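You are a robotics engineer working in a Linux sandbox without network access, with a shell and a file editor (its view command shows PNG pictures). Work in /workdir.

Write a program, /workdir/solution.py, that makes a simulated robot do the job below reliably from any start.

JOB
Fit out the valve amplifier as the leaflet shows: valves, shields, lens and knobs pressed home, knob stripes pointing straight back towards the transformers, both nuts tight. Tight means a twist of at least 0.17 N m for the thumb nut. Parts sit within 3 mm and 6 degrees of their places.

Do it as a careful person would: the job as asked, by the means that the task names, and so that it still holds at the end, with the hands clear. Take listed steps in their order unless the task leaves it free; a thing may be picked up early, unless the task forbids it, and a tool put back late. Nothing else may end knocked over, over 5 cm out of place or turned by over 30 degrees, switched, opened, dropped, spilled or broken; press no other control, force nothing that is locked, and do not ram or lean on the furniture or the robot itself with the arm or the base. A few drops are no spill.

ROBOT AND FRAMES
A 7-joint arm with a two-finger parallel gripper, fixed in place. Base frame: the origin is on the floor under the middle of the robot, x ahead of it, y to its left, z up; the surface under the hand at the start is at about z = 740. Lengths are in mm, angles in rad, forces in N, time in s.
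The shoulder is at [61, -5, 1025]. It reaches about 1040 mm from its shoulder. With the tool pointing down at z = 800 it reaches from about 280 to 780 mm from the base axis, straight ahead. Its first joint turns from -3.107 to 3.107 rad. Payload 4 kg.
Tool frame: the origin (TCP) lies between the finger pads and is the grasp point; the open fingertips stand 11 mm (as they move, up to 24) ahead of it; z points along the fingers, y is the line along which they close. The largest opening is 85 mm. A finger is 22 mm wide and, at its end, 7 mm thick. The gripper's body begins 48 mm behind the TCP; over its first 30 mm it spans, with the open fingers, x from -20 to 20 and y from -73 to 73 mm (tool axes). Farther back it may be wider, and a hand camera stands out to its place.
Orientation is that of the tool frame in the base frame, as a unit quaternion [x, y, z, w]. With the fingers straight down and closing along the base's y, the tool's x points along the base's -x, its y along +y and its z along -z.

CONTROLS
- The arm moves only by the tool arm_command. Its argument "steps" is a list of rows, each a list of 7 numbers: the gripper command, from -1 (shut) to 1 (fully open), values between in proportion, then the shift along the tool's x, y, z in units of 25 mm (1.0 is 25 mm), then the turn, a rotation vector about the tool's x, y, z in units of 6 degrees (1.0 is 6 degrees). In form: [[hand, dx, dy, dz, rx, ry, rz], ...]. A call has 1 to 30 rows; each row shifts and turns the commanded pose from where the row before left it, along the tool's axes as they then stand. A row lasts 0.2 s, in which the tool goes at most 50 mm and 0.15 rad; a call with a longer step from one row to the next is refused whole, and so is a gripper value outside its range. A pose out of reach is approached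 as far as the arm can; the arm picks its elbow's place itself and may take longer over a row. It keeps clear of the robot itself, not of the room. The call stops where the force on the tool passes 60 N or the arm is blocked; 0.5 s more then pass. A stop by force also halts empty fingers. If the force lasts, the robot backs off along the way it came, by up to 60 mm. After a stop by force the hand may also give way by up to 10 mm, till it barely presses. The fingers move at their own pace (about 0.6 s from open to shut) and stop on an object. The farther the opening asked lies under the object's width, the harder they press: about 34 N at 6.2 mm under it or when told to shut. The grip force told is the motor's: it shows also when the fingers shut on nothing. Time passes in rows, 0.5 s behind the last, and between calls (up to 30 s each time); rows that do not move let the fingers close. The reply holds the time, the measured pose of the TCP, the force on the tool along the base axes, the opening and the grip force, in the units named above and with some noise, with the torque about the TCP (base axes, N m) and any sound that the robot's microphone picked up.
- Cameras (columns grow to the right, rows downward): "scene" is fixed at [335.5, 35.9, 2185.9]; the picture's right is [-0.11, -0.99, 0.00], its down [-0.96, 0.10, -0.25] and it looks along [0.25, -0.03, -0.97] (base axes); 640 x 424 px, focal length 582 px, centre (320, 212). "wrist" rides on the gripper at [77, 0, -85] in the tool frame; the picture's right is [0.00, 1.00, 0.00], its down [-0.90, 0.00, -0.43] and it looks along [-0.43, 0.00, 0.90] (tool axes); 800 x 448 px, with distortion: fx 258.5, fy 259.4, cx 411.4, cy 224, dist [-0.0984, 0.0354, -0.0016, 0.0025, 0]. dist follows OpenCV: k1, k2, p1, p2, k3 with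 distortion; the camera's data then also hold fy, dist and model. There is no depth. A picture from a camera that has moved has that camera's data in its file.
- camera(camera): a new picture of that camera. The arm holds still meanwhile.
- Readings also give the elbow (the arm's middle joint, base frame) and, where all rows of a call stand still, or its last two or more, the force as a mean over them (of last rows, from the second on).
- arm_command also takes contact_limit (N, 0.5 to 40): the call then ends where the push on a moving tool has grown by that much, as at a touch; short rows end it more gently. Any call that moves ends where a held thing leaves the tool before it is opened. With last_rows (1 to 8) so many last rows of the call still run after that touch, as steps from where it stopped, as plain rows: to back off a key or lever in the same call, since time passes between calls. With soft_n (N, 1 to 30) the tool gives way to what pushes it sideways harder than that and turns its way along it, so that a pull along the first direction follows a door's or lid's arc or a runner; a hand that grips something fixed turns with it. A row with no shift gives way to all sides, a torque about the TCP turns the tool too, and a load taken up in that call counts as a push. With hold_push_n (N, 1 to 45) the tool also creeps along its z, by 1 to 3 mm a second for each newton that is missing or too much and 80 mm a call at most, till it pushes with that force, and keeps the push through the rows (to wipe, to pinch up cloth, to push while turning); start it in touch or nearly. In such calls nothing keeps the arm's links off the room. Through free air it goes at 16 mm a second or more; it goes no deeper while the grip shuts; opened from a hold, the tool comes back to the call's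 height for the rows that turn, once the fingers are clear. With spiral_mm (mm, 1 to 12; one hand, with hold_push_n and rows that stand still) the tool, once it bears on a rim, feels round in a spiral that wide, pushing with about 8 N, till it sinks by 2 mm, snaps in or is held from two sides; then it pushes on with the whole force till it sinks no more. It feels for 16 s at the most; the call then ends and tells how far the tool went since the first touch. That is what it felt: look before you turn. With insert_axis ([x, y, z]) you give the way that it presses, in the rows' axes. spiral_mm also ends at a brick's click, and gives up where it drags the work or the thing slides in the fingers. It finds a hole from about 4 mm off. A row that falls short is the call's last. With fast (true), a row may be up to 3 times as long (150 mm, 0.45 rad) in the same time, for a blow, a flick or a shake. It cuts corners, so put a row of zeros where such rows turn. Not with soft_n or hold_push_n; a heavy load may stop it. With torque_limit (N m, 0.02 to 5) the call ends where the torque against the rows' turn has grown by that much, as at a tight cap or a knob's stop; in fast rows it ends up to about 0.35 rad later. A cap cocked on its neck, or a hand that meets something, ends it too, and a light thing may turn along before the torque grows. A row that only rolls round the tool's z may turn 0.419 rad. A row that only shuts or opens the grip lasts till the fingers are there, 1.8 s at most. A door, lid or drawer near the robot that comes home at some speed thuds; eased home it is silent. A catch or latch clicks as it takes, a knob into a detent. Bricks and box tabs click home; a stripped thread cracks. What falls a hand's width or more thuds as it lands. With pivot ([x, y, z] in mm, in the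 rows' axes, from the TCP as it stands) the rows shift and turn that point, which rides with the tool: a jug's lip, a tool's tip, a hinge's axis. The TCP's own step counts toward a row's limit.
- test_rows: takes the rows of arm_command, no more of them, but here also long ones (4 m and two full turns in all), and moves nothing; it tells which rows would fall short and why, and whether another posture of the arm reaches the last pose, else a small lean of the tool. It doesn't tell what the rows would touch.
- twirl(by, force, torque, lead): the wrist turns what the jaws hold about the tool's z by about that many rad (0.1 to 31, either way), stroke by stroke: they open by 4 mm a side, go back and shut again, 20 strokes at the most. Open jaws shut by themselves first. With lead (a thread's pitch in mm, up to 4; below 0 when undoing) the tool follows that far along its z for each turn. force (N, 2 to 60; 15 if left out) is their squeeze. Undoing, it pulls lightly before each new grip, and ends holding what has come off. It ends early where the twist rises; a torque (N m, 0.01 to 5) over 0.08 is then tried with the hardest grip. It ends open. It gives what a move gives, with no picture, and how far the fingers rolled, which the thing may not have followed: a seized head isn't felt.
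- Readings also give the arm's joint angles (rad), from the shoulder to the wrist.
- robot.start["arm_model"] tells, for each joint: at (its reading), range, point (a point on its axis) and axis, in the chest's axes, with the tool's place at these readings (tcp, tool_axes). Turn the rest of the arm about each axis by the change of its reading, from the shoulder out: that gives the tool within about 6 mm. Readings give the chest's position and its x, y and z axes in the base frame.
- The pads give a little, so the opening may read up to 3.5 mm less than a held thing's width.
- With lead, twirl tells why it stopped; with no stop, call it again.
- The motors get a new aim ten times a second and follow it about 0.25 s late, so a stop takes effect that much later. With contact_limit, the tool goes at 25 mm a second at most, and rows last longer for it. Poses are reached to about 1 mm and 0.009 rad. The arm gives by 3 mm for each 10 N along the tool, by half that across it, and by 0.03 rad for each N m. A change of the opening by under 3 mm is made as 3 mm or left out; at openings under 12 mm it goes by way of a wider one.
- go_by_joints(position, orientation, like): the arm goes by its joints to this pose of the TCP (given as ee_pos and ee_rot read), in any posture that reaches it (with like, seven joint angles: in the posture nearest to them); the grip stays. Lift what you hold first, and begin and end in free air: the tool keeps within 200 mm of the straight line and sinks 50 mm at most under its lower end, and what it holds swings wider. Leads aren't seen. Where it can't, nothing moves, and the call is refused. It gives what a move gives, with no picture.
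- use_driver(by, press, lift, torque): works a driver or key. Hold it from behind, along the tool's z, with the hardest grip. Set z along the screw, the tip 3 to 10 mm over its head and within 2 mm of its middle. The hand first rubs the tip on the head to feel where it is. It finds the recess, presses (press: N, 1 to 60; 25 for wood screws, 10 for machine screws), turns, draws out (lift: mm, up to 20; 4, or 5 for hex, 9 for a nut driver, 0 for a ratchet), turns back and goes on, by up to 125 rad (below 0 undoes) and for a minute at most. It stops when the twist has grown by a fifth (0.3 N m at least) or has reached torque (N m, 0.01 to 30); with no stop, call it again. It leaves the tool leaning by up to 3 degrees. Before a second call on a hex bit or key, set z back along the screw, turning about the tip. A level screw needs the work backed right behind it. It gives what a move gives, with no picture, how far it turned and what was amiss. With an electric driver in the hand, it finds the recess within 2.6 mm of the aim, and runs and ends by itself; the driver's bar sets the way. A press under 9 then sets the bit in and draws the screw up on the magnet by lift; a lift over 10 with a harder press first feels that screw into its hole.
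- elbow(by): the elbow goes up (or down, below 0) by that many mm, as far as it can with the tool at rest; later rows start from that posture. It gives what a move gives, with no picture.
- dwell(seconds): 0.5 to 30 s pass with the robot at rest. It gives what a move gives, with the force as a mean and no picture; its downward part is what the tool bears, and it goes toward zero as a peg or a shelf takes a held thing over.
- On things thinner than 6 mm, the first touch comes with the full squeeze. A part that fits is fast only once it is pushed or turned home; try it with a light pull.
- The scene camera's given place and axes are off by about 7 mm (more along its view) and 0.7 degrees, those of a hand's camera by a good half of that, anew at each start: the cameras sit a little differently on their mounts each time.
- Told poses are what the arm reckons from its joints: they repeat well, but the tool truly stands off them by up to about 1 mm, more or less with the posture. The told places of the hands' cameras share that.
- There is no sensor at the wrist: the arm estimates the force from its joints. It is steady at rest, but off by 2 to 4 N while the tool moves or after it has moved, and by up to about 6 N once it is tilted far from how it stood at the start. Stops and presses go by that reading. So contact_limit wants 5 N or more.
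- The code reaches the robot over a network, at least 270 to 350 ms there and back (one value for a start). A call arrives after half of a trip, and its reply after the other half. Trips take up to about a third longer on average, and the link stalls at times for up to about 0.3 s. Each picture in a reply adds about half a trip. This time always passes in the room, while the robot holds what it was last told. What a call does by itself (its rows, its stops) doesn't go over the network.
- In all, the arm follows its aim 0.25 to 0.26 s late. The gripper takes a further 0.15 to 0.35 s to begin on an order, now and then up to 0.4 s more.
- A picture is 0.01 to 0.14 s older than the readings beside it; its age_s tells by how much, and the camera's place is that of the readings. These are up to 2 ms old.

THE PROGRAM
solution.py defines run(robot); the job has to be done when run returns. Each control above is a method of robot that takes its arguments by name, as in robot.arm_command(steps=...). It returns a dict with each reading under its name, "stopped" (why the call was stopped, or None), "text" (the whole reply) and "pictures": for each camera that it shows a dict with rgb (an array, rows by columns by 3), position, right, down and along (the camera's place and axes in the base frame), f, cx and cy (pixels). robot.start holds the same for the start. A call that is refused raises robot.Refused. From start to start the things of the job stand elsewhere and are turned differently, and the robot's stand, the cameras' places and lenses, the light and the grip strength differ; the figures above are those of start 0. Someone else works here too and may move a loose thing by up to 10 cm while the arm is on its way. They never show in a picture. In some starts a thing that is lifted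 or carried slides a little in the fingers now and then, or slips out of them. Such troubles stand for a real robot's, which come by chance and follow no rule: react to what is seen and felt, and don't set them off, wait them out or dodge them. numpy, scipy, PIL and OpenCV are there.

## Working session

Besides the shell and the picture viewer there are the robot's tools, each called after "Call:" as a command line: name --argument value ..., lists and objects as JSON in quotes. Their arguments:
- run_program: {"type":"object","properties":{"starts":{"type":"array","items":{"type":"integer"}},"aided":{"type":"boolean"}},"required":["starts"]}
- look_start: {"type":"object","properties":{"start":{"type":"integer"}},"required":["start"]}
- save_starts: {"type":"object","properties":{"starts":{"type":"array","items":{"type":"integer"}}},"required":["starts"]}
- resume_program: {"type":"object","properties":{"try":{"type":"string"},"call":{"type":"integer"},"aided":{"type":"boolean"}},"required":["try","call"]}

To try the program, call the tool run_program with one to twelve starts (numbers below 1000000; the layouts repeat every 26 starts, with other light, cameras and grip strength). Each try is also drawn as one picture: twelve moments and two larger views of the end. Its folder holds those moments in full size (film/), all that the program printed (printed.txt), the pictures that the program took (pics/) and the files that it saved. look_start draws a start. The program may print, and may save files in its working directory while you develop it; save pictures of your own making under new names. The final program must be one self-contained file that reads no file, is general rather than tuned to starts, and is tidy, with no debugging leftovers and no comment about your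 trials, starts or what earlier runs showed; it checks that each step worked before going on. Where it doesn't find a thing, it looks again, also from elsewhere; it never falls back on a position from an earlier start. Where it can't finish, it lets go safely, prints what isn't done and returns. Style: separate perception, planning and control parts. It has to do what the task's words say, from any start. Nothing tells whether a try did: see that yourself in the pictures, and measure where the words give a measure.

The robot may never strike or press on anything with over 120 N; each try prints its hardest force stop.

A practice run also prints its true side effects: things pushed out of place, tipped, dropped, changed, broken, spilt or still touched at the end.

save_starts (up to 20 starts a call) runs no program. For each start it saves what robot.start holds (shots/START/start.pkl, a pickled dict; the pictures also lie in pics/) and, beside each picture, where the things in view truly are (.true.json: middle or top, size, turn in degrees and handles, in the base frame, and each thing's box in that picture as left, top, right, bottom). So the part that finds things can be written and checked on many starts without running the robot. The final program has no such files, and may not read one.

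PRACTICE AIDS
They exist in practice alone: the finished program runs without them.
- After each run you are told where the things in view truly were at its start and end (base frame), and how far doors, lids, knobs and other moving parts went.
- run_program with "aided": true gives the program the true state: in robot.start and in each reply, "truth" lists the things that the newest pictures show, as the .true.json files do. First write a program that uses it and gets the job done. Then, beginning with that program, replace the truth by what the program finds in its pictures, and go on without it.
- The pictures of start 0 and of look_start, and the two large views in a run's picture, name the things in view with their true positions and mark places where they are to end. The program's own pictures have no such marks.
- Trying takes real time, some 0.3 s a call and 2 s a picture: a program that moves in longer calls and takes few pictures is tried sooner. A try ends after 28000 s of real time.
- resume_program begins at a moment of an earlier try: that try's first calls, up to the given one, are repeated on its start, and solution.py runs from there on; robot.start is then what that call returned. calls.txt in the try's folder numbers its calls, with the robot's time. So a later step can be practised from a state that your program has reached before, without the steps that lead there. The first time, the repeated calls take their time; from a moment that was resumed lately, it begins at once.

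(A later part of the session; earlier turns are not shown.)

```bash
cd /workdir; ls; wc -l src/*; cat dev/build.sh; cat dev/wrap.py
```

```text
dev
lib.py
pics
runs
shots
solution.py
src
start0
tmp
   87 src/a1_base.py
   73 src/a2_things.py
  101 src/a3_parts.py
  256 src/b1_view.py
  214 src/b2_parts.py
  217 src/b3_room.py
   88 src/c1_kin.py
  152 src/c2_plan.py
  257 src/c3_planner.py
   69 src/c4_looks.py
  111 src/d_control.py
  393 src/e_job.py
 2018 total
#!/bin/bash
# build.sh OUT [extra files]
cd /workdir; out=$1; shift; cat src/a*.py src/b*.py src/c*.py src/d*.py $(ls src/e*.py 2>/dev/null) "$@" > $out


# ---- development wrapper: logs every call so that a try can be replayed ----
import pickle as _pickle, time as _time


class _Logged:
    def __init__(self, robot):
        self._robot, self.Refused, self.start = robot, robot.Refused, robot.start
        self._file = open("log.pkl", "wb")
        self._n = 0
        self._save("start", {}, robot.start)

    def _save(self, name, args, reply):
        if isinstance(reply, dict) and reply.get("pictures"):
            reply = dict(reply, pictures={c: dict(p, rgb=None) for c, p in reply["pictures"].items()})
        _pickle.dump((self._n, name, args, reply), self._file)
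        self._file.flush()

    def __getattr__(self, name):
        def call(**args):
            self._n += 1
            try:
                reply = getattr(self._robot, name)(**args)
            except self.Refused as refusal:
                self._save(name, args, str(refusal))
                raise
            self._save(name, args, reply)
            if isinstance(reply, dict) and reply.get("time_s", 0) > globals().get("DEV_LIMIT", 2200):
                raise SystemExit("dev time limit")
            return reply
        return call


_plain_run = run


def run(robot):
    try:
        _plain_run(_Logged(robot))
    except SystemExit as e:
        print(e)
    import resource
    open("say.txt", "a").write("peak MB %d\n" % (resource.getrusage(resource.RUSAGE_SELF).ru_maxrss / 1024))


import builtins as _b, traceback as _tb
_LOG = [None]


def _say(self, *words):
    with open("say.txt", "a") as f:
        _b.print(getattr(self.arm.robot, "_n", 0), *words, file=f)


if "Job" in globals():
    Job.say = _say
    Arm.say = lambda self, *w: _say(type("J", (), {"arm": self})(), *w)
```

```bash
cd /workdir; cat src/a1_base.py src/a2_things.py src/a3_parts.py
```

```text
"""Fits out the valve amplifier: valves, shields, guard, nuts, knobs and lens.

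The file has five parts: descriptions of the things, perception, planning, control and the job.
Lengths are in mm and forces in N; angles are in rad unless a name or a comment says degrees.
"""
import functools
import itertools
import math
from dataclasses import dataclass, field, replace

import cv2
import numpy as np
from scipy.optimize import least_squares
from scipy.spatial.transform import Rotation

# ======================================================================================
# Geometry and descriptions of the things
# ======================================================================================

X, Y, Z = np.eye(3)


def unit(v):
    v = np.asarray(v, float)
    return v / np.maximum(np.linalg.norm(v, axis=-1, keepdims=True), 1e-12)


def heading(angle):
    return np.array([math.cos(angle), math.sin(angle), 0.0])


def bearing(v):
    return math.atan2(v[1], v[0])


def wrap(angle):
    return (angle + math.pi) % math.tau - math.pi


def turn(axis, angle):
    """Rotation matrices about one axis; the angle may be an array."""
    x, y, z = axis
    cross = np.array([[0, -z, y], [z, 0, -x], [-y, x, 0]])
    angle = np.asarray(angle, float)[..., None, None]
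    return np.eye(3) + np.sin(angle) * cross + (1 - np.cos(angle)) * (cross @ cross)


def axes_from(z, x):
    """The frame with this z axis whose x axis is nearest to the given one."""
    z = unit(z)
    x = unit(x - np.dot(x, z) * z)
    return np.column_stack([x, np.cross(z, x), z])


def angle_between(a, b):
    return math.acos(np.clip(np.dot(unit(a), unit(b)), -1, 1))


class Pose:
    """A rigid placement: rotation matrix R and position p."""

    def __init__(self, R, p):
        self.R, self.p = np.asarray(R, float), np.asarray(p, float)

    def __matmul__(self, other):
        return Pose(self.R @ other.R, self.R @ other.p + self.p)

    def __call__(self, points):
        return np.asarray(points, float) @ self.R.T + self.p

    def inverse(self):
        return Pose(self.R.T, -self.R.T @ self.p)

    def shifted(self, by):
        return Pose(self.R, self.p + by)

    def at_height(self, z):
        return Pose(self.R, [*self.p[:2], z])

    def turned(self, rotation_vector, about):
        R = Rotation.from_rotvec(rotation_vector).as_matrix()
        return Pose(R @ self.R, about + R @ (self.p - about))

    @property
    def axis(self):
        return self.R[:, 2]


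# ---- The hand, in the tool frame ----

FULL_OPENING = 85.0
PAD_WIDTH, PAD_LENGTH = 22.0, 37.5
CAMERA_ON_HAND = Pose(axes_from([-0.43, 0, 0.9027], Y), [77, 0, -85])


def fingertip(opening):
    """How far the fingertips stand ahead of the TCP; they swing forward as they shut."""
    return 24 - 57.15 * (0.995 - math.sqrt(1 - ((opening / 2 - 5.6) / 57.15) ** 2))


def finger_pieces(opening):
    """One finger as lofts between rectangles (z, x from, x to, y from, y to); the pad comes first."""
    y, z = opening / 2, fingertip(opening)
    crank = -62 - 0.27 * opening
    return [((z, -11, 11, y, y + 7), (z - PAD_LENGTH, -11, 11, y, y + 7)),
            ((z - 6, -7.5, 7.5, y + 7, y + 13), (z - 38, -7.5, 7.5, y + 7, y + 13)),
            ((z - 36, -14, 14, y, y + 14), (z - 46, -19, 19, y, y + 30)),
            ((z - 46, -14, 14, y + 17, y + 31), (crank + 3, -14, 14, 52, 68)),
            ((z - 46, -19, 19, y, y + 14), (-77, -19, 19, 6, 20))]


HAND_PIECES = [((-48, -20, 20, -22, 22), (-75, -30, 30, -42, 42)),
               ((-66, -14, 14, -68, 68), (-93, -14, 14, -68, 68)),
               ((-75, -30, 30, -42, 42), (-100, -38, 38, -42, 42))]
WRIST_PIECES = [((-100, -38, 38, -36, 36), (-310, -45, 45, -43, 43)),
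                ((-83, -55, -35, -17, 17), (-118, -55, -35, -17, 17)),
                ((-82, 66, 90, -14, 14), (-110, 66, 99, -14, 14)),
                ((-105, 45, 85, -14, 14), (-128, 37, 70, -14, 14)),
                ((-143, 37, 78, -46, 46), (-167, 37, 78, -46, 46))]


def loft_points(piece, spacing=1000.0):
    """Points on the surface of a loft; with a wide spacing, just its corners."""
    front, back = np.array(piece, float)
    sizes = abs(front[0] - back[0]), max(front[2] - front[1], back[2] - back[1]), front[4] - front[3]
    grid = np.array(list(itertools.product(*(np.linspace(0, 1, math.ceil(s / spacing) + 1) for s in sizes))))
    t, u, v = grid[np.any((grid == 0) | (grid == 1), axis=1)].T
    z, x0, x1, y0, y1 = (front + np.outer(t, back - front)).T
    return np.column_stack([x0 + u * (x1 - x0), y0 + v * (y1 - y0), z])


def both_sides(points):
    return np.vstack([points, points * [1, -1, 1]])


# ---- The amplifier: origin in the middle of its deck, x to the right, y to the back ----

TABLE_Z = 740.0
DECK_HEIGHT = 52.0
RINGS = [(-62, 12), (0, 12), (62, 12)]
COLLARS = [(-75, -42), (-15, -42), (45, -42)]
DIALS = [(-108, -85), (-46, -85), (16, -85), (78, -85)]
POSTS = [(-112, 12), (112, 12)]
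LAMP = (124, -85)
TRANSFORMERS = [(-70, 77), (30, 77)]
DECK_BLOCKS = [(TRANSFORMERS, 41, 26, 67), ([(113, 76)], 16, 16, 61), (POSTS, 6, 6, 94), (POSTS, 3, 3, 110),
               (COLLARS, 12, 12, 12), (DIALS + [LAMP], 4, 4, 13)]      # places, half sizes and height


# ---- The valve rack: origin in the middle of its top ----

RACK_SIZE = (200.0, 110.0, 18.0)
RACK_HOLES = [(x, 30, 10.5) for x in (-77.5, -15.5, 46.5)] + [(x, -30, 7) for x in (-46.5, 15.5, 77.5)]


# ---- The leaflet leans back on a riser: origin in the middle of its lower edge, y to the back ----

RISER_Z = 850.0
LEAFLET_SIZE = (420.0, 193.0, 265.0)
BENCH_DEPTH = 545.0         # the table before the leaflet

# ---- The parts: each has its origin in its middle and its z axis towards its top ----


@dataclass(frozen=True, eq=False)
class Kind:
    name: str
    places: list            # where on the deck the parts of this kind belong
    seat: float             # height of a fitted part's middle over the deck
    profile: list           # (height, radius, colour up to the next entry), from the bottom up
    width: float            # between the pads
    hold: tuple             # the stretch of the body that the pads may touch
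    anchors: tuple          # points of that stretch to aim the fingers at
    sunk: float             # when it is fitted, there is no room for fingers below this height
    lying: tuple = None     # if it rests on its side: height of its middle and rise of its axis
    engage: float = 12.0    # how far over its seat it may first touch
    rubs: bool = False      # whether it may be rubbed round on a rim without tipping in the fingers
    yaws: tuple = tuple(np.radians(np.arange(0, 360, 15)))      # how it may be turned when fitted

    @property
    def foot(self):
        return self.profile[0][0]

    @property
    def top(self):
        return self.profile[-1][0]

    @property
    def radius(self):
        return max(r for _, r, _ in self.profile)

    @property
    def rise(self):
        return self.engage + 10


OUTPUT = Kind("output valve", RINGS[:2], 37,
              [(-47.5, 0, "pins"), (-47.5, 9, "pins"), (-37, 9, "black"), (-37, 16, "black"), (-15.5, 16, "black"),
               (-15.5, 15, "glass"), (36, 15, "dome"), (42, 12, "dome"), (46, 7, "dome"), (47.5, 0, None)],
              31.0, hold=(-14, 36), anchors=(-4, 4, 12, 20, 28), sunk=-30, lying=(15.4, -0.02))
RECTIFIER = Kind("rectifier valve", RINGS[2:], 39,
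                 [(-49.5, 0, "pins"), (-49.5, 9, "pins"), (-38.5, 9, "orange"), (-38.5, 15, "orange"),
                  (-15, 15, "glass"), (-6, 15.5, "glass"), (12, 19, "glass"), (33, 14, "glass"), (39, 14, "dome"),
                  (46, 9.5, "dome"), (49.5, 0, None)],
                 38.5, hold=(5, 19), anchors=(8, 12, 16), sunk=-30, lying=(18.0, 0.087))
SMALL = Kind("small valve", COLLARS, 21,
             [(-27.5, 0, "pins"), (-27.5, 6.5, "pins"), (-20.5, 6.5, "pins"), (-20.5, 10, "glass"), (20, 10, "dome"),
              (24, 7.5, "dome"), (26.5, 4, "dome"), (27.5, 0, None)],
             20.5, hold=(-20, 20), anchors=(-8, 0, 4, 8, 12), sunk=-7, lying=(10.0, 0.0), rubs=True)
SHIELD = Kind("valve shield", COLLARS, 27, [(-27, 0, "hollow"), (-27, 14, "steel"), (27, 14, "steel"), (27, 0, None)],
              28.5, hold=(-27, 27), anchors=(-12, -4, 4, 10, 16), sunk=-13, lying=(14.0, 0.0), engage=49,
              rubs=True)
GUARD = Kind("valve guard", [(0, 12)], 97, [(-3, 15, "black"), (3, 15, None)],
             30.0, hold=(-100, 100), anchors=(-88, -45, -31, -14, 0, 14, 31, 45, 88), sunk=-20, engage=16,
             yaws=(0, math.pi))
NUT = Kind("thumb nut", POSTS, 107, [(-7, 0, "brass"), (-7, 12.5, "brass"), (7, 12.5, "brass"), (7, 0, None)],
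           24.7, hold=(-7, 7), anchors=(-4, 0, 4), sunk=-7)
KNOB = Kind("knob", DIALS, 11, [(-8.5, 0, "black"), (-8.5, 11.3, "black"), (8.5, 11.3, "black"), (8.5, 0, None)],
            22.4, hold=(-8.5, 8.5), anchors=(-4, 0, 4), sunk=-9, rubs=True, yaws=(math.pi / 2,))
LENS = Kind("lamp lens", [LAMP], 10, [(-8, 0, "red"), (-8, 8.5, "red"), (2, 8.5, "red"), (6, 6, "red"), (8, 0, None)],
            16.5, hold=(-8, 3), anchors=(-5, -2, 1), sunk=-8, rubs=True)
LEAFLET_ORDER = [OUTPUT, RECTIFIER, SMALL, SHIELD, GUARD, NUT, KNOB, LENS]
GUARD_HALF_LENGTH, GUARD_REST_HEIGHT = 127.0, 14.0


def resting_pose(kind, x, y, yaw):
    """A part's pose at rest on the table. The yaw is that of its top if it lies, else that of its x axis."""
    if kind.lying:
        height, rise = kind.lying
        return Pose(turn(Z, yaw) @ turn(Y, math.pi / 2 - rise), [x, y, TABLE_Z + height])
    return Pose(turn(Z, yaw), [x, y, TABLE_Z - kind.foot + (GUARD_REST_HEIGHT if kind is GUARD else 0)])


@dataclass(eq=False)
class Part:
    kind: Kind
    pose: Pose
    score: float = 0.0


@functools.cache
def surface(kind, spacing=1.5):
    """Points all over a part, with their outward normals, the areas they stand for and their colours."""
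    if kind is GUARD:
        points = loft_points([(z, -GUARD_HALF_LENGTH, GUARD_HALF_LENGTH, -15, 15) for z in (-3, 3)], spacing)
        normals = unit(np.trunc(points / [GUARD_HALF_LENGTH, 15, 3]))
        return points, normals, np.full(len(points), spacing ** 2), np.full(len(points), "black")
    rows, colours = [], []
    for (s0, r0, colour), (s1, r1, _) in itertools.pairwise(kind.profile):
        length = math.hypot(s1 - s0, r1 - r0)
        rings = math.ceil(length / spacing)
        for t in (np.arange(rings) + 0.5) / rings:
            s, r = s0 + t * (s1 - s0), r0 + t * (r1 - r0)
            count = math.ceil(math.tau * r / spacing)
            for a in (np.arange(count) + len(rows) * 0.38) * math.tau / count:
                rows.append([*(r * heading(a) + s * Z), *((s1 - s0) * heading(a) + (r0 - r1) * Z) / length,
                             math.tau * r / count * length / rings])
            colours += [colour] * count
    rows = np.array(rows)
    return rows[:, :3], rows[:, 3:6], rows[:, 6], np.array(colours)
```

```bash
cd /workdir; cat src/d_control.py
```

```text
# ======================================================================================
# Control
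# ======================================================================================


class Arm:
    """Sends moves to the robot and keeps its latest readings."""

    def __init__(self, robot):
        self.robot = robot
        self.opening = FULL_OPENING
        self.sounds = ""
        self.note(robot.start)

    def note(self, reply):
        """Keeps a reply's readings; False if its call was stopped."""
        self.pose = Pose(Rotation.from_quat(reply["ee_rot"]).as_matrix(), reply["ee_pos"])
        self.joints = np.array(reply["joint angles"])
        self.gap, self.force = reply["finger_gap"], np.array(reply["wrist_force"])
        self.text = reply.get("text", "")
        self.sounds += "".join(line for line in self.text.splitlines() if line.startswith("heard"))
        return not reply.get("stopped")

    def row(self, shift=(0, 0, 0), rotation=(0, 0, 0)):
        return [self.opening / FULL_OPENING * 2 - 1, *(float(v) / 25 for v in shift),
                *(math.degrees(v) / 6 for v in rotation)]

    def rows(self, start, goal, step):
        rotation = Rotation.from_matrix(start.R.T @ goal.R).as_rotvec()
        shift = goal.p - start.p
        count = math.ceil(max(np.linalg.norm(shift) / step, np.linalg.norm(rotation) / 0.12, 1))
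        frames = start.R @ Rotation.from_rotvec(np.outer(np.arange(count) / count, rotation)).as_matrix()
        return [self.row(R.T @ shift / count, rotation / count) for R in frames]

    def run_rows(self, rows, **options):
        return all(self.note(self.robot.arm_command(steps=rows[first:first + 30], **options))
                   for first in range(0, len(rows), 30))

    def follow(self, poses, step=25.0, **options):
        """Moves in straight lines through some poses; False if the move was stopped."""
        legs = itertools.pairwise([self.pose, *poses])
        return self.run_rows([row for start, goal in legs for row in self.rows(start, goal, step)], **options)

    def settle(self, goal):
        """Takes out what is left between the tool and a pose that it has all but reached."""
        if np.linalg.norm(goal.p - self.pose.p) > 0.5 or np.trace(goal.R.T @ self.pose.R) < 3 - 0.005 ** 2:
            self.follow([goal], 10.0)

    def feel_to(self, goal, limit=8.0):
        """Moves slowly to a pose; False if the tool touched something first."""
        return self.follow([goal], 4.0, contact_limit=limit)

    def swing(self, way, posture):
        """Goes by the joints to the last of some poses, or through them all if that is refused; False if stopped."""
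        try:
            return self.note(self.robot.go_by_joints(position=way[-1].p.tolist(), like=posture.tolist(),
                                                     orientation=Rotation.from_matrix(way[-1].R).as_quat().tolist()))
        except self.robot.Refused:
            self.say("  refused", self.joints.round(1), posture.round(1))
            return self.follow(way)

    def set_opening(self, opening):
        if opening != self.opening:
            self.opening = float(opening)
            self.run_rows([self.row()])

    def holds(self, kind):
        return kind.width - 4.5 < self.gap < kind.width + 2.5

    def press_down(self, line, unloaded, least, most):
        """Pushes the held part down a line, harder as it yields, and then eases off; True if it snapped home.

        The arm bends under a push, so each short step also steers the tool back to the line.
        """
        aim, touch, self.sounds = self.pose, self.pose.p[2], ""
        for _ in range(16):
            step = line.at_height(self.pose.p[2] - 3)
            aim = aim @ self.pose.inverse() @ step
            if not self.follow([step]):
                return "snap" in self.sounds
            if "snap" in self.sounds or self.force[2] - unloaded > min(least + 8 * (touch - self.pose.p[2]), most):
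                break
        self.say("   push", round(self.force[2] - unloaded), round(touch - self.pose.p[2], 1))
        self.run_rows(self.rows(aim, self.pose, 25.0))
        return "snap" in self.sounds

    def spiral_in(self, width, force):
        """Feels round on a rim for the hole, and presses the held part in; True if it snapped home."""
        self.sounds = ""
        self.run_rows([self.row()] * 2, hold_push_n=force, spiral_mm=width, insert_axis=(-Z @ self.pose.R).tolist())
        return "snap" in self.sounds

    def twist(self, angle, about):
        """Turns the held part about the upright through a point, unless it resists."""
        pivot = self.pose.inverse()(about).tolist()
        self.run_rows([self.row(rotation=Z @ self.pose.R * angle / 4)] * 4, pivot=pivot, torque_limit=0.5)

    def drag(self, by, force=5.0):
        """Moves level while pressing down."""
        self.follow([self.pose.shifted(by)], 4.0, hold_push_n=force, insert_axis=(-Z @ self.pose.R).tolist())

    def screw_down(self, angle, torque, pitch):
        """Turns a nut clockwise by about this angle, and ends open; True if the twist rose to the torque."""
        self.note(self.robot.twirl(by=angle, force=15, torque=torque, lead=pitch))
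        self.opening = self.gap
        return "rose to the torque" in self.text

    def picture(self):
        return self.robot.camera(camera="wrist")["pictures"]["wrist"]
```

```bash
cd /workdir; cat src/e_job.py
```

```text
# ======================================================================================
# The job
# ======================================================================================

ATTEMPTS = 9                # for each place
TIGHT, THREAD_PITCH = 0.25, 1.0
TRIAL_PUSH, FULL_PUSH = 12.0, 36.0
TEST_TWIST = 0.0


class Unfinished(Exception):
    """The job cannot go on."""


class Job:
    def __init__(self, robot):
        self.arm = Arm(robot)
        self.planner = Planner(Kinematics(robot.start))
        self.correction = np.zeros(6)
        self.bench = None
        self.load = None            # the held part, in the tool frame
        self.fetched = set()

    def say(self, *words):
        print(*words)

    # ---- Getting about and looking ----

    def room(self):
        return self.bench.room() if self.bench else HeightMap(np.zeros(3))

    def travel(self, pose, near=None):
        """Swings through free air to a pose; False if there is no way."""
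        kin, arm, room = self.planner.kin, self.arm, self.room()
        goal, _ = kin.posture(pose, *((arm.joints, 1.0) if near is None else (near, 5.0)))
        if goal is None or not hand_is_clear(room, [pose], arm.gap, roomy=True)[0]:
            return False
        if np.linalg.norm(pose.p - arm.pose.p) < 60 and np.abs(goal - arm.joints).max() < 0.3:
            return arm.follow([pose])
        route = self.planner.route(arm.joints, goal, room, arm.gap, self.load)
        if not route:
            self.say("  no route", arm.joints.round(1), goal.round(1))
        for posture in route or ():
            way = self.planner.poses_along(arm.joints, posture, 12)[1:]
            way[-1] = pose if posture is goal else way[-1]
            if not arm.swing(way, posture):
                return False
        return bool(route) and np.linalg.norm(pose.p - arm.pose.p) < 8

    def go_over(self, hold):
        return self.travel(hold.way[-1], hold.posture)

    def shoot(self):
        return View(self.arm.picture(), self.arm.gap, self.correction)

    def look_from(self, poses):
        self.arm.set_opening(FULL_OPENING)
        return [self.shoot() for pose in poses if self.travel(self.planner.pulled_in(pose))]

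    def sight_amplifier(self, pose):
        """The amplifier's rough pose, or None, and the view of it; a doubtful match gets a second look."""
        score, rough, views = 0.0, None, self.look_from([pose])
        if views:
            score, rough = find_amplifier(views[0])
        if 0.45 < score < 0.65 and 300 < np.linalg.norm(rough.p[:2]) < 950:
            views = self.look_from([overview_of(rough.p)]) or views
            score, rough = find_amplifier(views[0])
        return rough if score > 0.56 else None, views

    def find_bench(self):
        """Finds the amplifier and what stands round it, and learns how the camera is mounted."""
        for attempt, pose in enumerate(overview_poses()):
            rough, views = self.sight_amplifier(pose)
            if not rough:
                continue
            views += self.look_from([*calibration_poses(rough, 0.3 * attempt), *survey_poses(rough, 0.03 * attempt)])
            amp, correction = calibrate(views, rough) or (None, None)
            leaflet = amp and find_leaflet(views, amp)
            if leaflet:
                self.correction = correction
                self.bench = Bench(amp, leaflet, find_rack(views, amp.p))
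                self.note_parts(views, amp.p, 640)
                self.bench.strangers = map_strangers(views, self.bench)
                return
        raise Unfinished("the amplifier and its leaflet were not found")

    def note_parts(self, views, centre, half):
        """Looks anew for the loose parts round a centre."""
        bench = self.bench
        bench.loose = [part for part in bench.loose if np.abs(part.pose.p - centre)[:2].max() > half - 60]
        bench.loose += find_parts(views, bench, bench.missing(), centre, half)
        bench.guard_rest = bench.guard_rest or next((part.pose for part in bench.loose if part.kind is GUARD), None)

    def look_round(self, point):
        self.note_parts(self.look_from(poses_over(point)), point, 200)

    def search(self, attempt):
        views = self.look_from(survey_poses(self.bench.amp, 0.13 * (attempt % 3 - 1)))
        self.note_parts(views, self.bench.amp.p, 640)

    # ---- Taking a part ----

    def back_out(self, hold):
        """Goes from where the tool is, at or near a hold, up the hold's way."""
        low = self.arm.pose.shifted(way_out(hold.tool) * max(hold.way[0].p[2] - self.arm.pose.p[2], 0))
        self.arm.follow([low], 10.0)
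        self.arm.follow([pose for pose in hold.way[1:] if pose.p[2] > low.p[2] or pose is hold.way[-1]])

    def look_closely(self, part, hold):
        """Goes most of the way to a hold and notes where the part lies; False if it is not about where it was."""
        arm = self.arm
        arm.set_opening(FULL_OPENING)
        if not self.go_over(hold):
            self.planner.mishaps.append(hold.tool)
            return False
        views, way = [self.shoot()], stand_off(hold, 65)
        if not hand_is_clear(self.room(), way, FULL_OPENING, roomy=True).all():
            arm.set_opening(hold.opening)
        arm.follow(way[1:])
        seen = examine_again(part, views + [self.shoot()], self.bench)
        moved = np.linalg.norm(seen.pose.p - part.pose.p)
        self.say(f"  seen {seen.score:.2f} moved {moved:.1f} {math.degrees(angle_between(seen.pose.axis, part.pose.axis)):.0f}")
        if seen.score > LIKELY and moved < 12:
            part.pose, part.score = seen.pose, seen.score
            return True
        self.back_out(hold)
        self.look_round(part.pose.p)
        return False

    def enter(self, hold):
        """Goes from over a hold into it; False if something is in the way."""
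        arm = self.arm
        arm.set_opening(hold.opening)
        arm.follow([pose for pose in hold.way[1:2] if pose.p[2] < arm.pose.p[2]] + hold.way[:1], 12.0)
        arm.settle(hold.way[0])
        return arm.feel_to(hold.tool)

    def take(self, part, plan, replan):
        """Picks a part up; gives the plan as fitted to a close look, or None."""
        if not self.look_closely(part, plan.grip):
            return None
        arm, rough, plan = self.arm, plan, replan(plan.grip.tool)
        if not plan or plan.cost > rough.cost + 2.5:
            self.say("  plan lost")
            self.planner.mishaps.append(rough.grip.tool)
            self.back_out(rough.grip)
            return None
        if self.enter(plan.grip):
            tool = arm.pose
            arm.set_opening(0)
            self.say(f"  gap {arm.gap - part.kind.width:.1f} off", (tool.p - plan.grip.tool.p).round(1))
            if arm.holds(part.kind):
                self.shoot()
                self.bench.loose.remove(part)
                self.load = plan.load
            else:
                arm.set_opening(plan.grip.opening)
        else:
            self.say("  touched", (arm.pose.p - plan.grip.tool.p).round(1))
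        if not self.load:
            self.planner.mishaps.append(plan.grip.tool)
        self.back_out(plan.grip)
        if self.still_holding():
            self.shoot()
            return plan
        self.look_round(part.pose.p)
        return None

    def still_holding(self):
        if self.load and not self.arm.holds(self.load.kind):
            self.say("  lost", self.arm.gap, self.arm.pose.p.round())
            self.load = None
        return self.load is not None

    # ---- Moving a part to where it is easier to take ----

    def lay_down(self, release):
        """Lays the held part on the table."""
        arm = self.arm
        if self.go_over(release) and self.still_holding():
            self.shoot()
            arm.follow(release.way[1::-1])
            if self.still_holding():
                arm.feel_to(release.tool.shifted(-2 * Z), 5)
                self.say("  laid", (arm.pose.p - release.tool.p).round(1))
                part = Part(self.load.kind, release.tool.shifted(-Z) @ self.load.pose)
                self.load = None
                arm.set_opening(release.opening)
                self.bench.loose.append(part)
                self.fetched.add(part)
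            self.back_out(release)

    def fetch(self, part, plan):
        plan = self.take(part, plan, lambda like: self.planner.fetching(self.bench, part, self.arm.joints, like))
        if plan:
            self.lay_down(plan.release)
            if plan.grip.opening > part.kind.width + 15:
                self.look_round((plan.release.tool @ plan.load.pose).p)

    def shove(self, part, plan):
        arm, before = self.arm, part.pose.p
        if not self.look_closely(part, plan.start):
            return
        start, end = (plan.start.shifted(part.pose.p - before), plan.end.shifted(part.pose.p - before))
        if plan.on_top:
            self.enter(replace(start, tool=start.tool.shifted(-5 * Z)))
            arm.drag(end.tool.p - start.tool.p)
        elif self.enter(start):
            arm.feel_to(end.tool, 12)
        self.say("  shoved", (arm.pose.p - end.tool.p).round(1))
        self.back_out(end.shifted((arm.pose.p - end.tool.p) * [1, 1, 0]))
        self.look_round((before + plan.outcome.p) / 2)

    # ---- Fitting a part ----

    def soundings(self, kind, release):
        """Sets the held part down at its place and then round it.

        Yields the tool's line, the force read in free air, and how far over its seat the part stands.
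        """
        arm, seat = self.arm, release.p[2]
        hover = seat + kind.engage + 5
        for line in probing_lines(release):
            arm.follow([arm.pose.at_height(hover), line.at_height(hover)])
            arm.settle(line.at_height(hover))
            unloaded = arm.force[2]
            arm.feel_to(line.at_height(seat - 8), 6)
            self.say("  touch", (arm.pose.p - release.p).round(1))
            if not self.still_holding():
                return
            hover = max(hover, arm.pose.p[2] + 4)
            yield line, unloaded, arm.pose.p[2] - seat

    def press_home(self, kind, release):
        """Finds the hole or the shaft under the held part and presses it home; True if it snapped."""
        arm, lowest, presses = self.arm, math.inf, 0
        spirals = [4, 6, 8] if kind.rubs else []
        for line, unloaded, short in self.soundings(kind, release):
            if short < lowest - 0.5 or short < 5:
                lowest, presses = min(short, lowest), presses + 1
                snapped = arm.press_down(line, unloaded, FULL_PUSH if short < 5 else TRIAL_PUSH, FULL_PUSH)
                self.say("  press", (arm.pose.p - release.p).round(1), snapped)
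                if snapped or presses > 5:
                    return snapped
            if spirals and arm.pose.p[2] > release.p[2] + 6:
                snapped = arm.spiral_in(spirals.pop(0), 28)
                self.say("  spiral", (arm.pose.p - release.p).round(1), snapped, arm.text.splitlines()[-1][:90])
                if snapped:
                    return True
        return False

    def set_on_studs(self, kind, release):
        """Lowers the held guard or nut over the studs; True if it went down over them."""
        highest = -math.inf
        for line, unloaded, short in self.soundings(kind, release):
            if short < highest - 0.5 or highest == -math.inf:
                self.arm.press_down(line, unloaded, 8, 8)
                short = self.arm.pose.p[2] - release.p[2]
                self.say("  press", (self.arm.pose.p - release.p).round(1), False)
            highest = max(highest, short)
            if short < (4 if kind is GUARD else max(7.5, highest - 3)):
                return True
        return False

    def stripe_error(self, place):
        """How far the stripe of the knob in the fingers is turned from straight back, or None if it is not seen."""
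        seat = self.bench.seat(KNOB, place, KNOB.yaws[0])
        seen = stripe_pose(Pose(seat.R, self.arm.pose(self.load.pose.p)), self.shoot(), 60)
        self.say("  stripe", seen and round(math.degrees(wrap(bearing(seen.R[:, 0]) - bearing(seat.R[:, 0]))), 1))
        return seen and wrap(bearing(seen.R[:, 0]) - bearing(seat.R[:, 0]))

    def fit_knob(self, place, release):
        """Presses the held knob home with its stripe straight back; True if it went."""
        arm, shaft = self.arm, self.bench.seat(KNOB, place).p
        error = self.stripe_error(place)
        if error is None or not self.press_home(KNOB, release.turned(-Z * (error + TEST_TWIST), shaft)):
            return False
        for _ in range(4):
            error = self.stripe_error(place)
            if abs(error or 0) < math.radians(2):
                break
            arm.twist(-error, shaft)
            self.say("  twist", arm.text.splitlines()[-1][:90])
        return True

    def tighten(self, place):
        """Screws down a nut that sits on its stud."""
        arm, confirmed = self.arm, 0
        hold = self.planner.screwing(self.bench, place, arm.joints)
        if not hold or not self.go_over(hold) or not self.enter(hold):
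            raise Unfinished("a nut on its stud could not be taken hold of")
        for _ in range(25):
            confirmed = confirmed + 1 if arm.screw_down(6, TIGHT, THREAD_PITCH) else 0
            self.say("  twirl", (arm.pose.p - hold.tool.p).round(1), confirmed, arm.text.split("fingers rolled")[-1].split())
            if arm.gap < NUT.width + 6:
                arm.set_opening(hold.opening)
            rolled = axes_from(hold.tool.axis, arm.pose.R[:, 0])
            if confirmed == 2:
                break
            arm.settle(Pose(rolled, hold.tool.p))
        self.back_out(replace(hold, way=[Pose(rolled, pose.p) for pose in hold.way]))
        if confirmed < 2:
            raise Unfinished("a nut did not get tight")

    def install(self, part, place, plan):
        arm, kind = self.arm, part.kind
        plan = self.take(part, plan, lambda like: self.planner.fitting(self.bench, part, place, arm.joints, like))
        if not plan or not self.go_over(plan.release) or not self.still_holding():
            return
        release = plan.release
        self.shoot()
        arm.follow(release.way[1::-1])
        self.shoot()
        if kind in (GUARD, NUT):
            home = self.set_on_studs(kind, release.tool)
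        else:
            home = self.fit_knob(place, release.tool) if kind is KNOB else self.press_home(kind, release.tool)
        if home:
            self.bench.fitted[kind, place] = Part(kind, release.tool @ plan.load.pose)
            self.load = None
            arm.set_opening(release.opening)
        else:
            self.planner.mishaps.append(release.tool)
        self.back_out(release)
        self.shoot()
        if home and kind is NUT:
            self.tighten(place)

    def put_away_load(self):
        """Lays the held part, if there is one, on a free spot."""
        for release in self.planner.putting_down(self.bench, self.load, self.arm.joints) if self.load else ():
            spot = release.tool.p
            self.lay_down(release)
            if not self.load:
                return self.look_round(spot)
        if self.load:
            raise Unfinished("there is no room to lay a part down")

    def next_move(self, kind, place):
        """Brings a place one step nearer to being filled; False if no part for it can be had."""
        planner, bench, near = self.planner, self.bench, self.arm.joints
        parts = sorted((part for part in bench.loose if part.kind is kind),
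                       key=lambda part: (part not in self.fetched, np.linalg.norm(part.pose.p - planner.kin.shoulder)))
        last_resorts = []
        for part in parts:
            direct = planner.fitting(bench, part, place, near)
            if direct and (direct.cost < 8 or part in self.fetched):
                self.say(f"{kind.name} {place} fit {part.pose.p[:2].round()} {direct.cost:.1f}")
                self.install(part, place, direct)
                return True
            fetch = None if part in self.fetched else planner.fetching(bench, part, near)
            if fetch and fetch.grip.cost < 10:
                self.say(f"{kind.name} fetch {part.pose.p[:2].round()} {fetch.cost:.1f}")
                self.fetch(part, fetch)
                return True
            last_resorts += [(self.install, part, place, direct), (self.fetch, part, fetch)]
        for part in parts:
            shove = planner.shoving(bench, part, near)
            if shove:
                self.say(f"{kind.name} shove {part.pose.p[:2].round()} {(shove.outcome.p - part.pose.p).round()} {shove.on_top}")
                self.shove(part, shove)
                return True
        for action, *arguments in last_resorts:
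            if arguments[-1]:
                action(*arguments)
                return True
        return False

    def fill(self, kind, place):
        for attempt in range(ATTEMPTS):
            if not self.next_move(kind, place):
                self.say(f"{kind.name} search")
                self.search(attempt)
            self.put_away_load()
            if (kind, place) in self.bench.fitted:
                return
        raise Unfinished(f"a {kind.name} could not be fitted")

    def run(self):
        self.find_bench()
        for kind in LEAFLET_ORDER:
            for place in sorted(kind.places, key=lambda place: -np.linalg.norm(self.bench.seat(kind, place).p[:2])):
                self.fill(kind, place)


def run(robot):
    job = Job(robot)
    try:
        job.run()
    except Unfinished as reason:
        print("Not done:", reason)
```

```bash
cd /workdir; cat src/c1_kin.py src/c2_plan.py src/c4_looks.py
```

```text
# ======================================================================================
# Planning
# ======================================================================================


def euler_zyz(R):
    """Both sets of (roll, bend, roll) angles of a stack of rotations."""
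    first = np.arctan2(R[:, 1, 2], R[:, 0, 2])
    rest = turn(Z, -first) @ R
    bend = np.arctan2(rest[:, 0, 2], rest[:, 2, 2])
    last = np.arctan2(rest[:, 1, 0], rest[:, 1, 1])
    return (np.column_stack([first, bend, last]),
            np.column_stack([wrap(first + math.pi), -bend, wrap(last + math.pi)]))


class Kinematics:
    """The arm's postures, from the model that the robot gives of itself."""

    SWIVELS = np.radians(np.arange(-50, 51, 5.0))

    def __init__(self, start):
        model = start["arm_model"]
        chest = Pose(np.array(start["chest axes"]).T, start["chest position"])
        self.at = np.array(model["at"])
        self.low, self.high = np.array(model["range"]).T
        self.points = chest(model["point"])
        self.axes = unit(np.array(model["axis"]) @ chest.R.T)
        tool_axes = np.array(model["tool_axes"]) @ chest.R.T
        self.tool = Pose(axes_from(tool_axes[2], tool_axes[0]), chest(model["tcp"]))
        (tcp,), (R,), (joints,), (axes,) = self.forward(np.zeros(7))
        self.shoulder = np.append(joints[0, :2], joints[1, 2])
        self.upper, self.fore, self.hand = np.diff([joints[1, 2], joints[3, 2], joints[5, 2], tcp[2]])
        self.root = axes_from(Z, np.cross(axes[1], Z))
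        self.flange = self.root.T @ R
        self.reach = self.upper + self.fore - 6

    def forward(self, q):
        """Tool positions, tool rotations, joint points and joint axes for a stack of postures."""
        q = np.atleast_2d(q)
        R, shift = np.tile(np.eye(3), (len(q), 1, 1)), np.zeros((len(q), 3))
        joints, axes = [], []
        for j in range(7):
            joints.append(R @ self.points[j] + shift)
            axes.append(R @ self.axes[j])
            R = R @ turn(self.axes[j], q[:, j] - self.at[j])
            shift = joints[-1] - R @ self.points[j]
        return R @ self.tool.p + shift, R @ self.tool.R, np.stack(joints, 1), np.stack(axes, 1)

    def stretch(self, p, z):
        """Distance from the shoulder to the wrist for tool positions p and tool axes z."""
        return np.linalg.norm(p - self.hand * z - self.shoulder, axis=-1)

    def postures(self, pose):
        """Postures that reach a pose, and how awkward each one is."""
        span = pose.p - self.hand * pose.axis - self.shoulder
        d = np.linalg.norm(span)
        if not 260 < d < self.reach:
            return np.zeros((0, 7)), np.zeros(0)
        up, side, along = axes_from(span, Z).T
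        rise = math.acos((self.upper ** 2 + d ** 2 - self.fore ** 2) / (2 * self.upper * d))
        lean = np.outer(np.cos(self.SWIVELS), up) + np.outer(np.sin(self.SWIVELS), side)
        upper = math.cos(rise) * along + math.sin(rise) * lean
        hinge = unit(np.cross(upper, span))
        bend = math.acos((d ** 2 - self.upper ** 2 - self.fore ** 2) / (2 * self.upper * self.fore))
        frames = np.stack([np.cross(hinge, upper), hinge, upper], -1)
        one, other = euler_zyz(self.root.T @ frames)
        shoulder = np.where(np.abs(one[:, 2:]) < np.abs(other[:, 2:]), one, other) * [1, 1, -1]
        wrists = euler_zyz((frames @ turn(Y, bend)).transpose(0, 2, 1) @ pose.R @ self.flange.T)
        q = np.vstack([np.column_stack([shoulder, np.full(len(upper), bend), wrist * [-1, 1, -1]])
                       for wrist in wrists])
        room = np.minimum(q - self.low, self.high - q)
        cost = (1.2 * np.tile(self.SWIVELS, 2) ** 2 + 0.3 * q[:, 2] ** 2 + 0.12 * q[:, 4] ** 2
                + 12 * np.sum(np.maximum(0.4 - room, 0) ** 2, axis=1) + 6 * np.maximum(q[:, 3] - 1.95, 0) ** 2
                + 8 * np.maximum(0.5 - q[:, 5], 0) ** 2 + 30 * np.maximum(0.15 - q[:, 1], 0) ** 2)
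        allowed = (room.min(axis=1) > 0.1) & (q[:, 5] > -0.4)
        return q[allowed], cost[allowed]

    def posture(self, pose, near=None, keenness=1.0):
        """The best posture for a pose and its cost, or (None, inf)."""
        q, cost = self.postures(pose)
        if not len(q):
            return None, math.inf
        if near is not None:
            cost = cost + keenness * (0.15 * np.abs(q - near).max(axis=1) + 0.02 * np.abs(q - near).sum(axis=1))
        best = cost.argmin()
        return q[best], cost[best]



# ---- Room for the hand ----

TRAVEL_Z = 1000.0       # the TCP's height on the way between things
EASY_REACH = 712.0      # from the shoulder to the wrist, with some bend left in the elbow
LIFT = 30.0             # a hold is entered and left in a straight line over at least this far


@functools.cache
def hand_points(opening):
    """Points on the fingertips, and on the rest of the hand."""
    pieces = finger_pieces(opening)
    return (both_sides(np.vstack([loft_points(piece, 3.7) for piece in pieces[:2]])).astype(np.float32),
            np.vstack([both_sides(loft_points(piece, 10)) for piece in pieces[2:]]
                      + [loft_points(piece, 13) for piece in HAND_PIECES + WRIST_PIECES]).astype(np.float32))


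@functools.cache
def pad_corners(opening):
    return both_sides(loft_points(finger_pieces(opening)[0]))


def stays_over(room, poses, points, margin, gap):
    """For each pose, whether these points stay a gap over all that is within a margin."""
    R, p = np.array([pose.R for pose in poses], np.float32), np.array([pose.p for pose in poses], np.float32)
    points = points @ R.reshape(-1, 3, 3).transpose(0, 2, 1) + p.reshape(-1, 1, 3)
    return np.all(points[..., 2] >= room.at(points, margin) + gap, axis=1)


def hand_is_clear(room, poses, opening, roomy=False):
    tips, rest = hand_points(round(opening))
    clear = stays_over(room, poses, tips, 5 if roomy else 2, 1.4)
    clear[clear] = stays_over(room, list(itertools.compress(poses, clear)), rest, *((14, 9) if roomy else (8, 4)))
    return clear


def way_out(tool):
    """The steepest way up along which the pads slide off what they held."""
    return unit(Z - tool.R[2, 1] * tool.R[:, 1])


def between(a, b, share):
    rotation = Rotation.from_matrix(b.R @ a.R.T).as_rotvec()
    return a.turned(rotation * share, a.p).shifted((b.p - a.p) * share)


# ---- Ways to hold a part ----

PAD_SPOTS = [(0, 4.5), (0, 8), (0, 13), (0, 19), (-7, 4.5), (7, 4.5)]      # across a pad, and back from its tip


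@dataclass(eq=False)
class Hold:
    """Where the tool takes hold of a part or lets it go."""

    tool: Pose
    cost: float = 0.0
    opening: float = 0.0
    posture: np.ndarray = None
    way: list = None        # the poses that lead from it up to the travelling height

    def shifted(self, by):
        return replace(self, tool=self.tool.shifted(by), way=[pose.shifted(by) for pose in self.way])


def spine_of(part):
    return part.pose.R[:, 0] if part.kind is GUARD else part.pose.axis


def grip_frames(part):
    """Orientations of the tool whose fingers close across a part."""
    spine = spine_of(part)
    level = unit(np.cross(Z, spine)) if abs(spine[2]) < 0.99 else part.pose.R[:, 1]
    for line in turn(spine, degrees_range(84, 7)) @ level:
        down = unit(line * line[2] - Z)
        for side, pitch in itertools.product((1, -1), degrees_range(67.5, 7.5) if abs(line[2]) < 0.6 else ()):
            ahead = math.cos(pitch) * down + math.sin(pitch) * np.cross(line, down)
            yield np.column_stack([np.cross(side * line, ahead), side * line, ahead])


def pressing_cost(part, R, p):
    """The added cost of tool poses for pressing a part home; inf where the fingers would be in the way."""
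    slant = angle_between(R[:, 2], -part.pose.axis)
    lowest = (p - part.pose.p) @ part.pose.axis + (pad_corners(part.kind.width) @ R.T @ part.pose.axis).min()
    return np.where((lowest > part.kind.sunk + 1.5) & (slant < 1.25), 1.2 * slant ** 2, math.inf)


def grip_options(part, frames, to_fit):
    """Holds that have a part well between the pads, whatever may stand in their way, the best first."""
    kind, spine, holds = part.kind, spine_of(part), []
    stretch = np.arange(kind.hold[0], kind.hold[1] + 0.1)
    tip, body = fingertip(kind.width), part.pose(surface(kind, 8.0)[0])
    pad = pad_corners(kind.width + 8) + Z * (tip - fingertip(kind.width + 8))
    spots = np.array([(x, 0, tip - depth) for x, depth in PAD_SPOTS])
    for R in frames:
        p = (part.pose.p + np.outer(kind.anchors, spine)[:, None] - spots @ R.T).reshape(-1, 3)
        up = way_out(Pose(R, p))
        p += np.outer(np.maximum(TABLE_Z + 2 - p[:, 2] - (pad @ R[2]).min(), 0) / up[2], up)
        x, _, z = np.moveaxis((part.pose.p + np.outer(stretch, spine) - p[:, None]) @ R, -1, 0)
        inside = np.minimum(PAD_WIDTH / 2 - np.abs(x), PAD_LENGTH / 2 - np.abs(z - tip + PAD_LENGTH / 2))
        length, firm = np.count_nonzero(inside > 0, axis=1), inside.max(axis=1)
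        lever = np.abs((inside > 0) @ stretch) / np.maximum(length, 1) / (0.8 * np.ptp(stretch) + 10)
        costs = (25 / np.maximum(length, 1) + 5 / np.maximum(firm, 0.1) + lever + 12 * R[2, 1] ** 2
                 + 0.5 * angle_between(R[:, 2], -Z) ** 2 + 0.8 * angle_between(R @ CAMERA_ON_HAND.axis, -Z) ** 2
                 + (pressing_cost(part, R, p) if to_fit else 0))
        x, _, z = np.moveaxis((body - p[:, None]) @ R, -1, 0)
        good = (length >= 7) & (firm >= 2.5) & (costs < math.inf) & ~np.any((np.abs(x) < 34) & (z < -42), axis=1)
        distinct = {tuple(np.round(p[i] / 3)): i for i in np.argsort(-costs) if good[i]}
        holds += [Hold(Pose(R, p[i]), costs[i]) for i in distinct.values()]
    return sorted(holds, key=lambda hold: hold.cost)


@dataclass
class Transfer:
    """A plan to take a part and to let it go elsewhere."""

    grip: Hold
    release: Hold
    load: Part              # the part in the tool frame

    @property
    def cost(self):
        return self.grip.cost + self.release.cost


@dataclass
class Shove:
    """A plan to move a part over the table with shut fingers, from behind it or pressing on its top."""

    start: Hold
    end: Hold
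    on_top: bool
    outcome: Pose


def gaps_round(part, shifts, points):
    """For each shift of a part, how far these points lie from it, seen from above."""
    half = GUARD_HALF_LENGTH - 15 if part.kind is GUARD else max(part.kind.top - part.kind.radius, 0)
    spine = spine_of(part)[:2]
    offsets = points[:, :2] - (part.pose.p + shifts)[:, None, :2]
    along = np.clip(offsets @ spine, -half, half)
    return np.linalg.norm(offsets - along[..., None] * spine, axis=-1) - part.kind.radius


@functools.cache
def shoving_frames():
    """Orientations for shut fingers, each with a cost for its lean."""
    leans = [(0.0, 0.0, roll) for roll in degrees_range(172.5, 15)]
    leans += itertools.product(degrees_range(172.5, 15), np.radians([15, 30, 45, 60]), degrees_range(157.5, 45) + 0.39)
    return [(turn(Z, yaw) @ turn(Y, math.pi - lean) @ turn(Z, roll), lean ** 2 + 0.3 * abs(math.sin(2 * roll)) * lean)
            for yaw, lean, roll in leans]


# ---- Where to look from ----


def camera_pose(eye, look, up):
    """The tool's pose that has the hand camera at eye; up is where the top of its picture points."""
    return Pose(axes_from(look, np.cross(look, up)), eye) @ CAMERA_ON_HAND.inverse()


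def look_outward(angle, radius, height, tilt):
    outward = heading(angle)
    return camera_pose(outward * radius + height * Z, outward * tilt - Z, outward)


def overview_poses():
    """Poses from which to look for the amplifier, the likeliest first."""
    return [look_outward(math.radians(angle), 520, 1200, tilt)
            for tilt in (0.09, 0.3) for angle in (-15, 25, -55, 65, -95, 105)]


def overview_of(point):
    """A pose that shows a spot from high up, clear of the fingers."""
    outward = heading(bearing(point))
    eye = outward * np.clip(np.linalg.norm(point[:2]) - 60, 450, 600) + 1200 * Z
    return camera_pose(eye, point - 110 * outward - eye, outward)


def calibration_poses(amp, spin):
    """Poses that show the deck from all round."""
    outward = heading(bearing(amp.p))
    for roll, tilt in ((-100, 25), (-50, 10), (50, 10), (120, 20)):
        up, look = turn(Z, math.radians(roll) + spin) @ outward, unit(outward * math.tan(math.radians(tilt)) - Z)
        pose = camera_pose(amp.p - outward * 20 - up * 50 - look * 265, look, up)
        yield pose.shifted(max(950 - pose.p[2], 0) * Z)


def survey_poses(amp, spin):
    """Poses that show the whole table round the amplifier."""
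    rings = ((430, -0.05, (-36, 0, 36)), (570, 0, (45, 15, -15, -45)),
             (min(720, np.linalg.norm(amp.p[:2]) + 130), 0.2, (-42, -21, 0, 21, 42)))
    return [look_outward(bearing(amp.p) + math.radians(angle) + spin, radius, 1080, tilt)
            for radius, tilt, angles in rings for angle in angles]


def poses_over(point):
    """Poses that show a spot on the table from above, from three sides."""
    for side, back in ((0, 0), (-0.17, 60), (0.17, 60)):
        eye = heading(bearing(point) + side) * np.clip(np.linalg.norm(point[:2]) - back, 430, 760) + 1080 * Z
        yield camera_pose(eye, point - eye, heading(bearing(point)))


def stand_off(hold, height):
    """The way from the travelling height down to where the tool is this far over a hold, and the rest of it."""
    way = [hold.tool, *hold.way]
    i = next(i for i, pose in enumerate(way) if pose.p[2] > hold.tool.p[2] + height)
    stop = between(way[i - 1], way[i], (hold.tool.p[2] + height - way[i - 1].p[2]) / (way[i].p[2] - way[i - 1].p[2]))
    return way[:i - 1:-1] + [stop]


def probing_lines(tool):
    """A pose of the tool over a hole, and then others ever farther round it.

    The pads centre a part between them, so the poses spread less that way.
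    """
    across = unit(tool.R[:, 1] * [1, 1, 0])
    spots = [(1.8 * (i + j % 2 / 2), 1.4 * j) for i in range(-4, 5) for j in range(-2, 3)]
    spots.sort(key=lambda spot: math.hypot(spot[0], 1.7 * spot[1]))
    return [tool.shifted(x * np.cross(across, Z) + y * across) for x, y in spots[:7] + spots[:27]]
```

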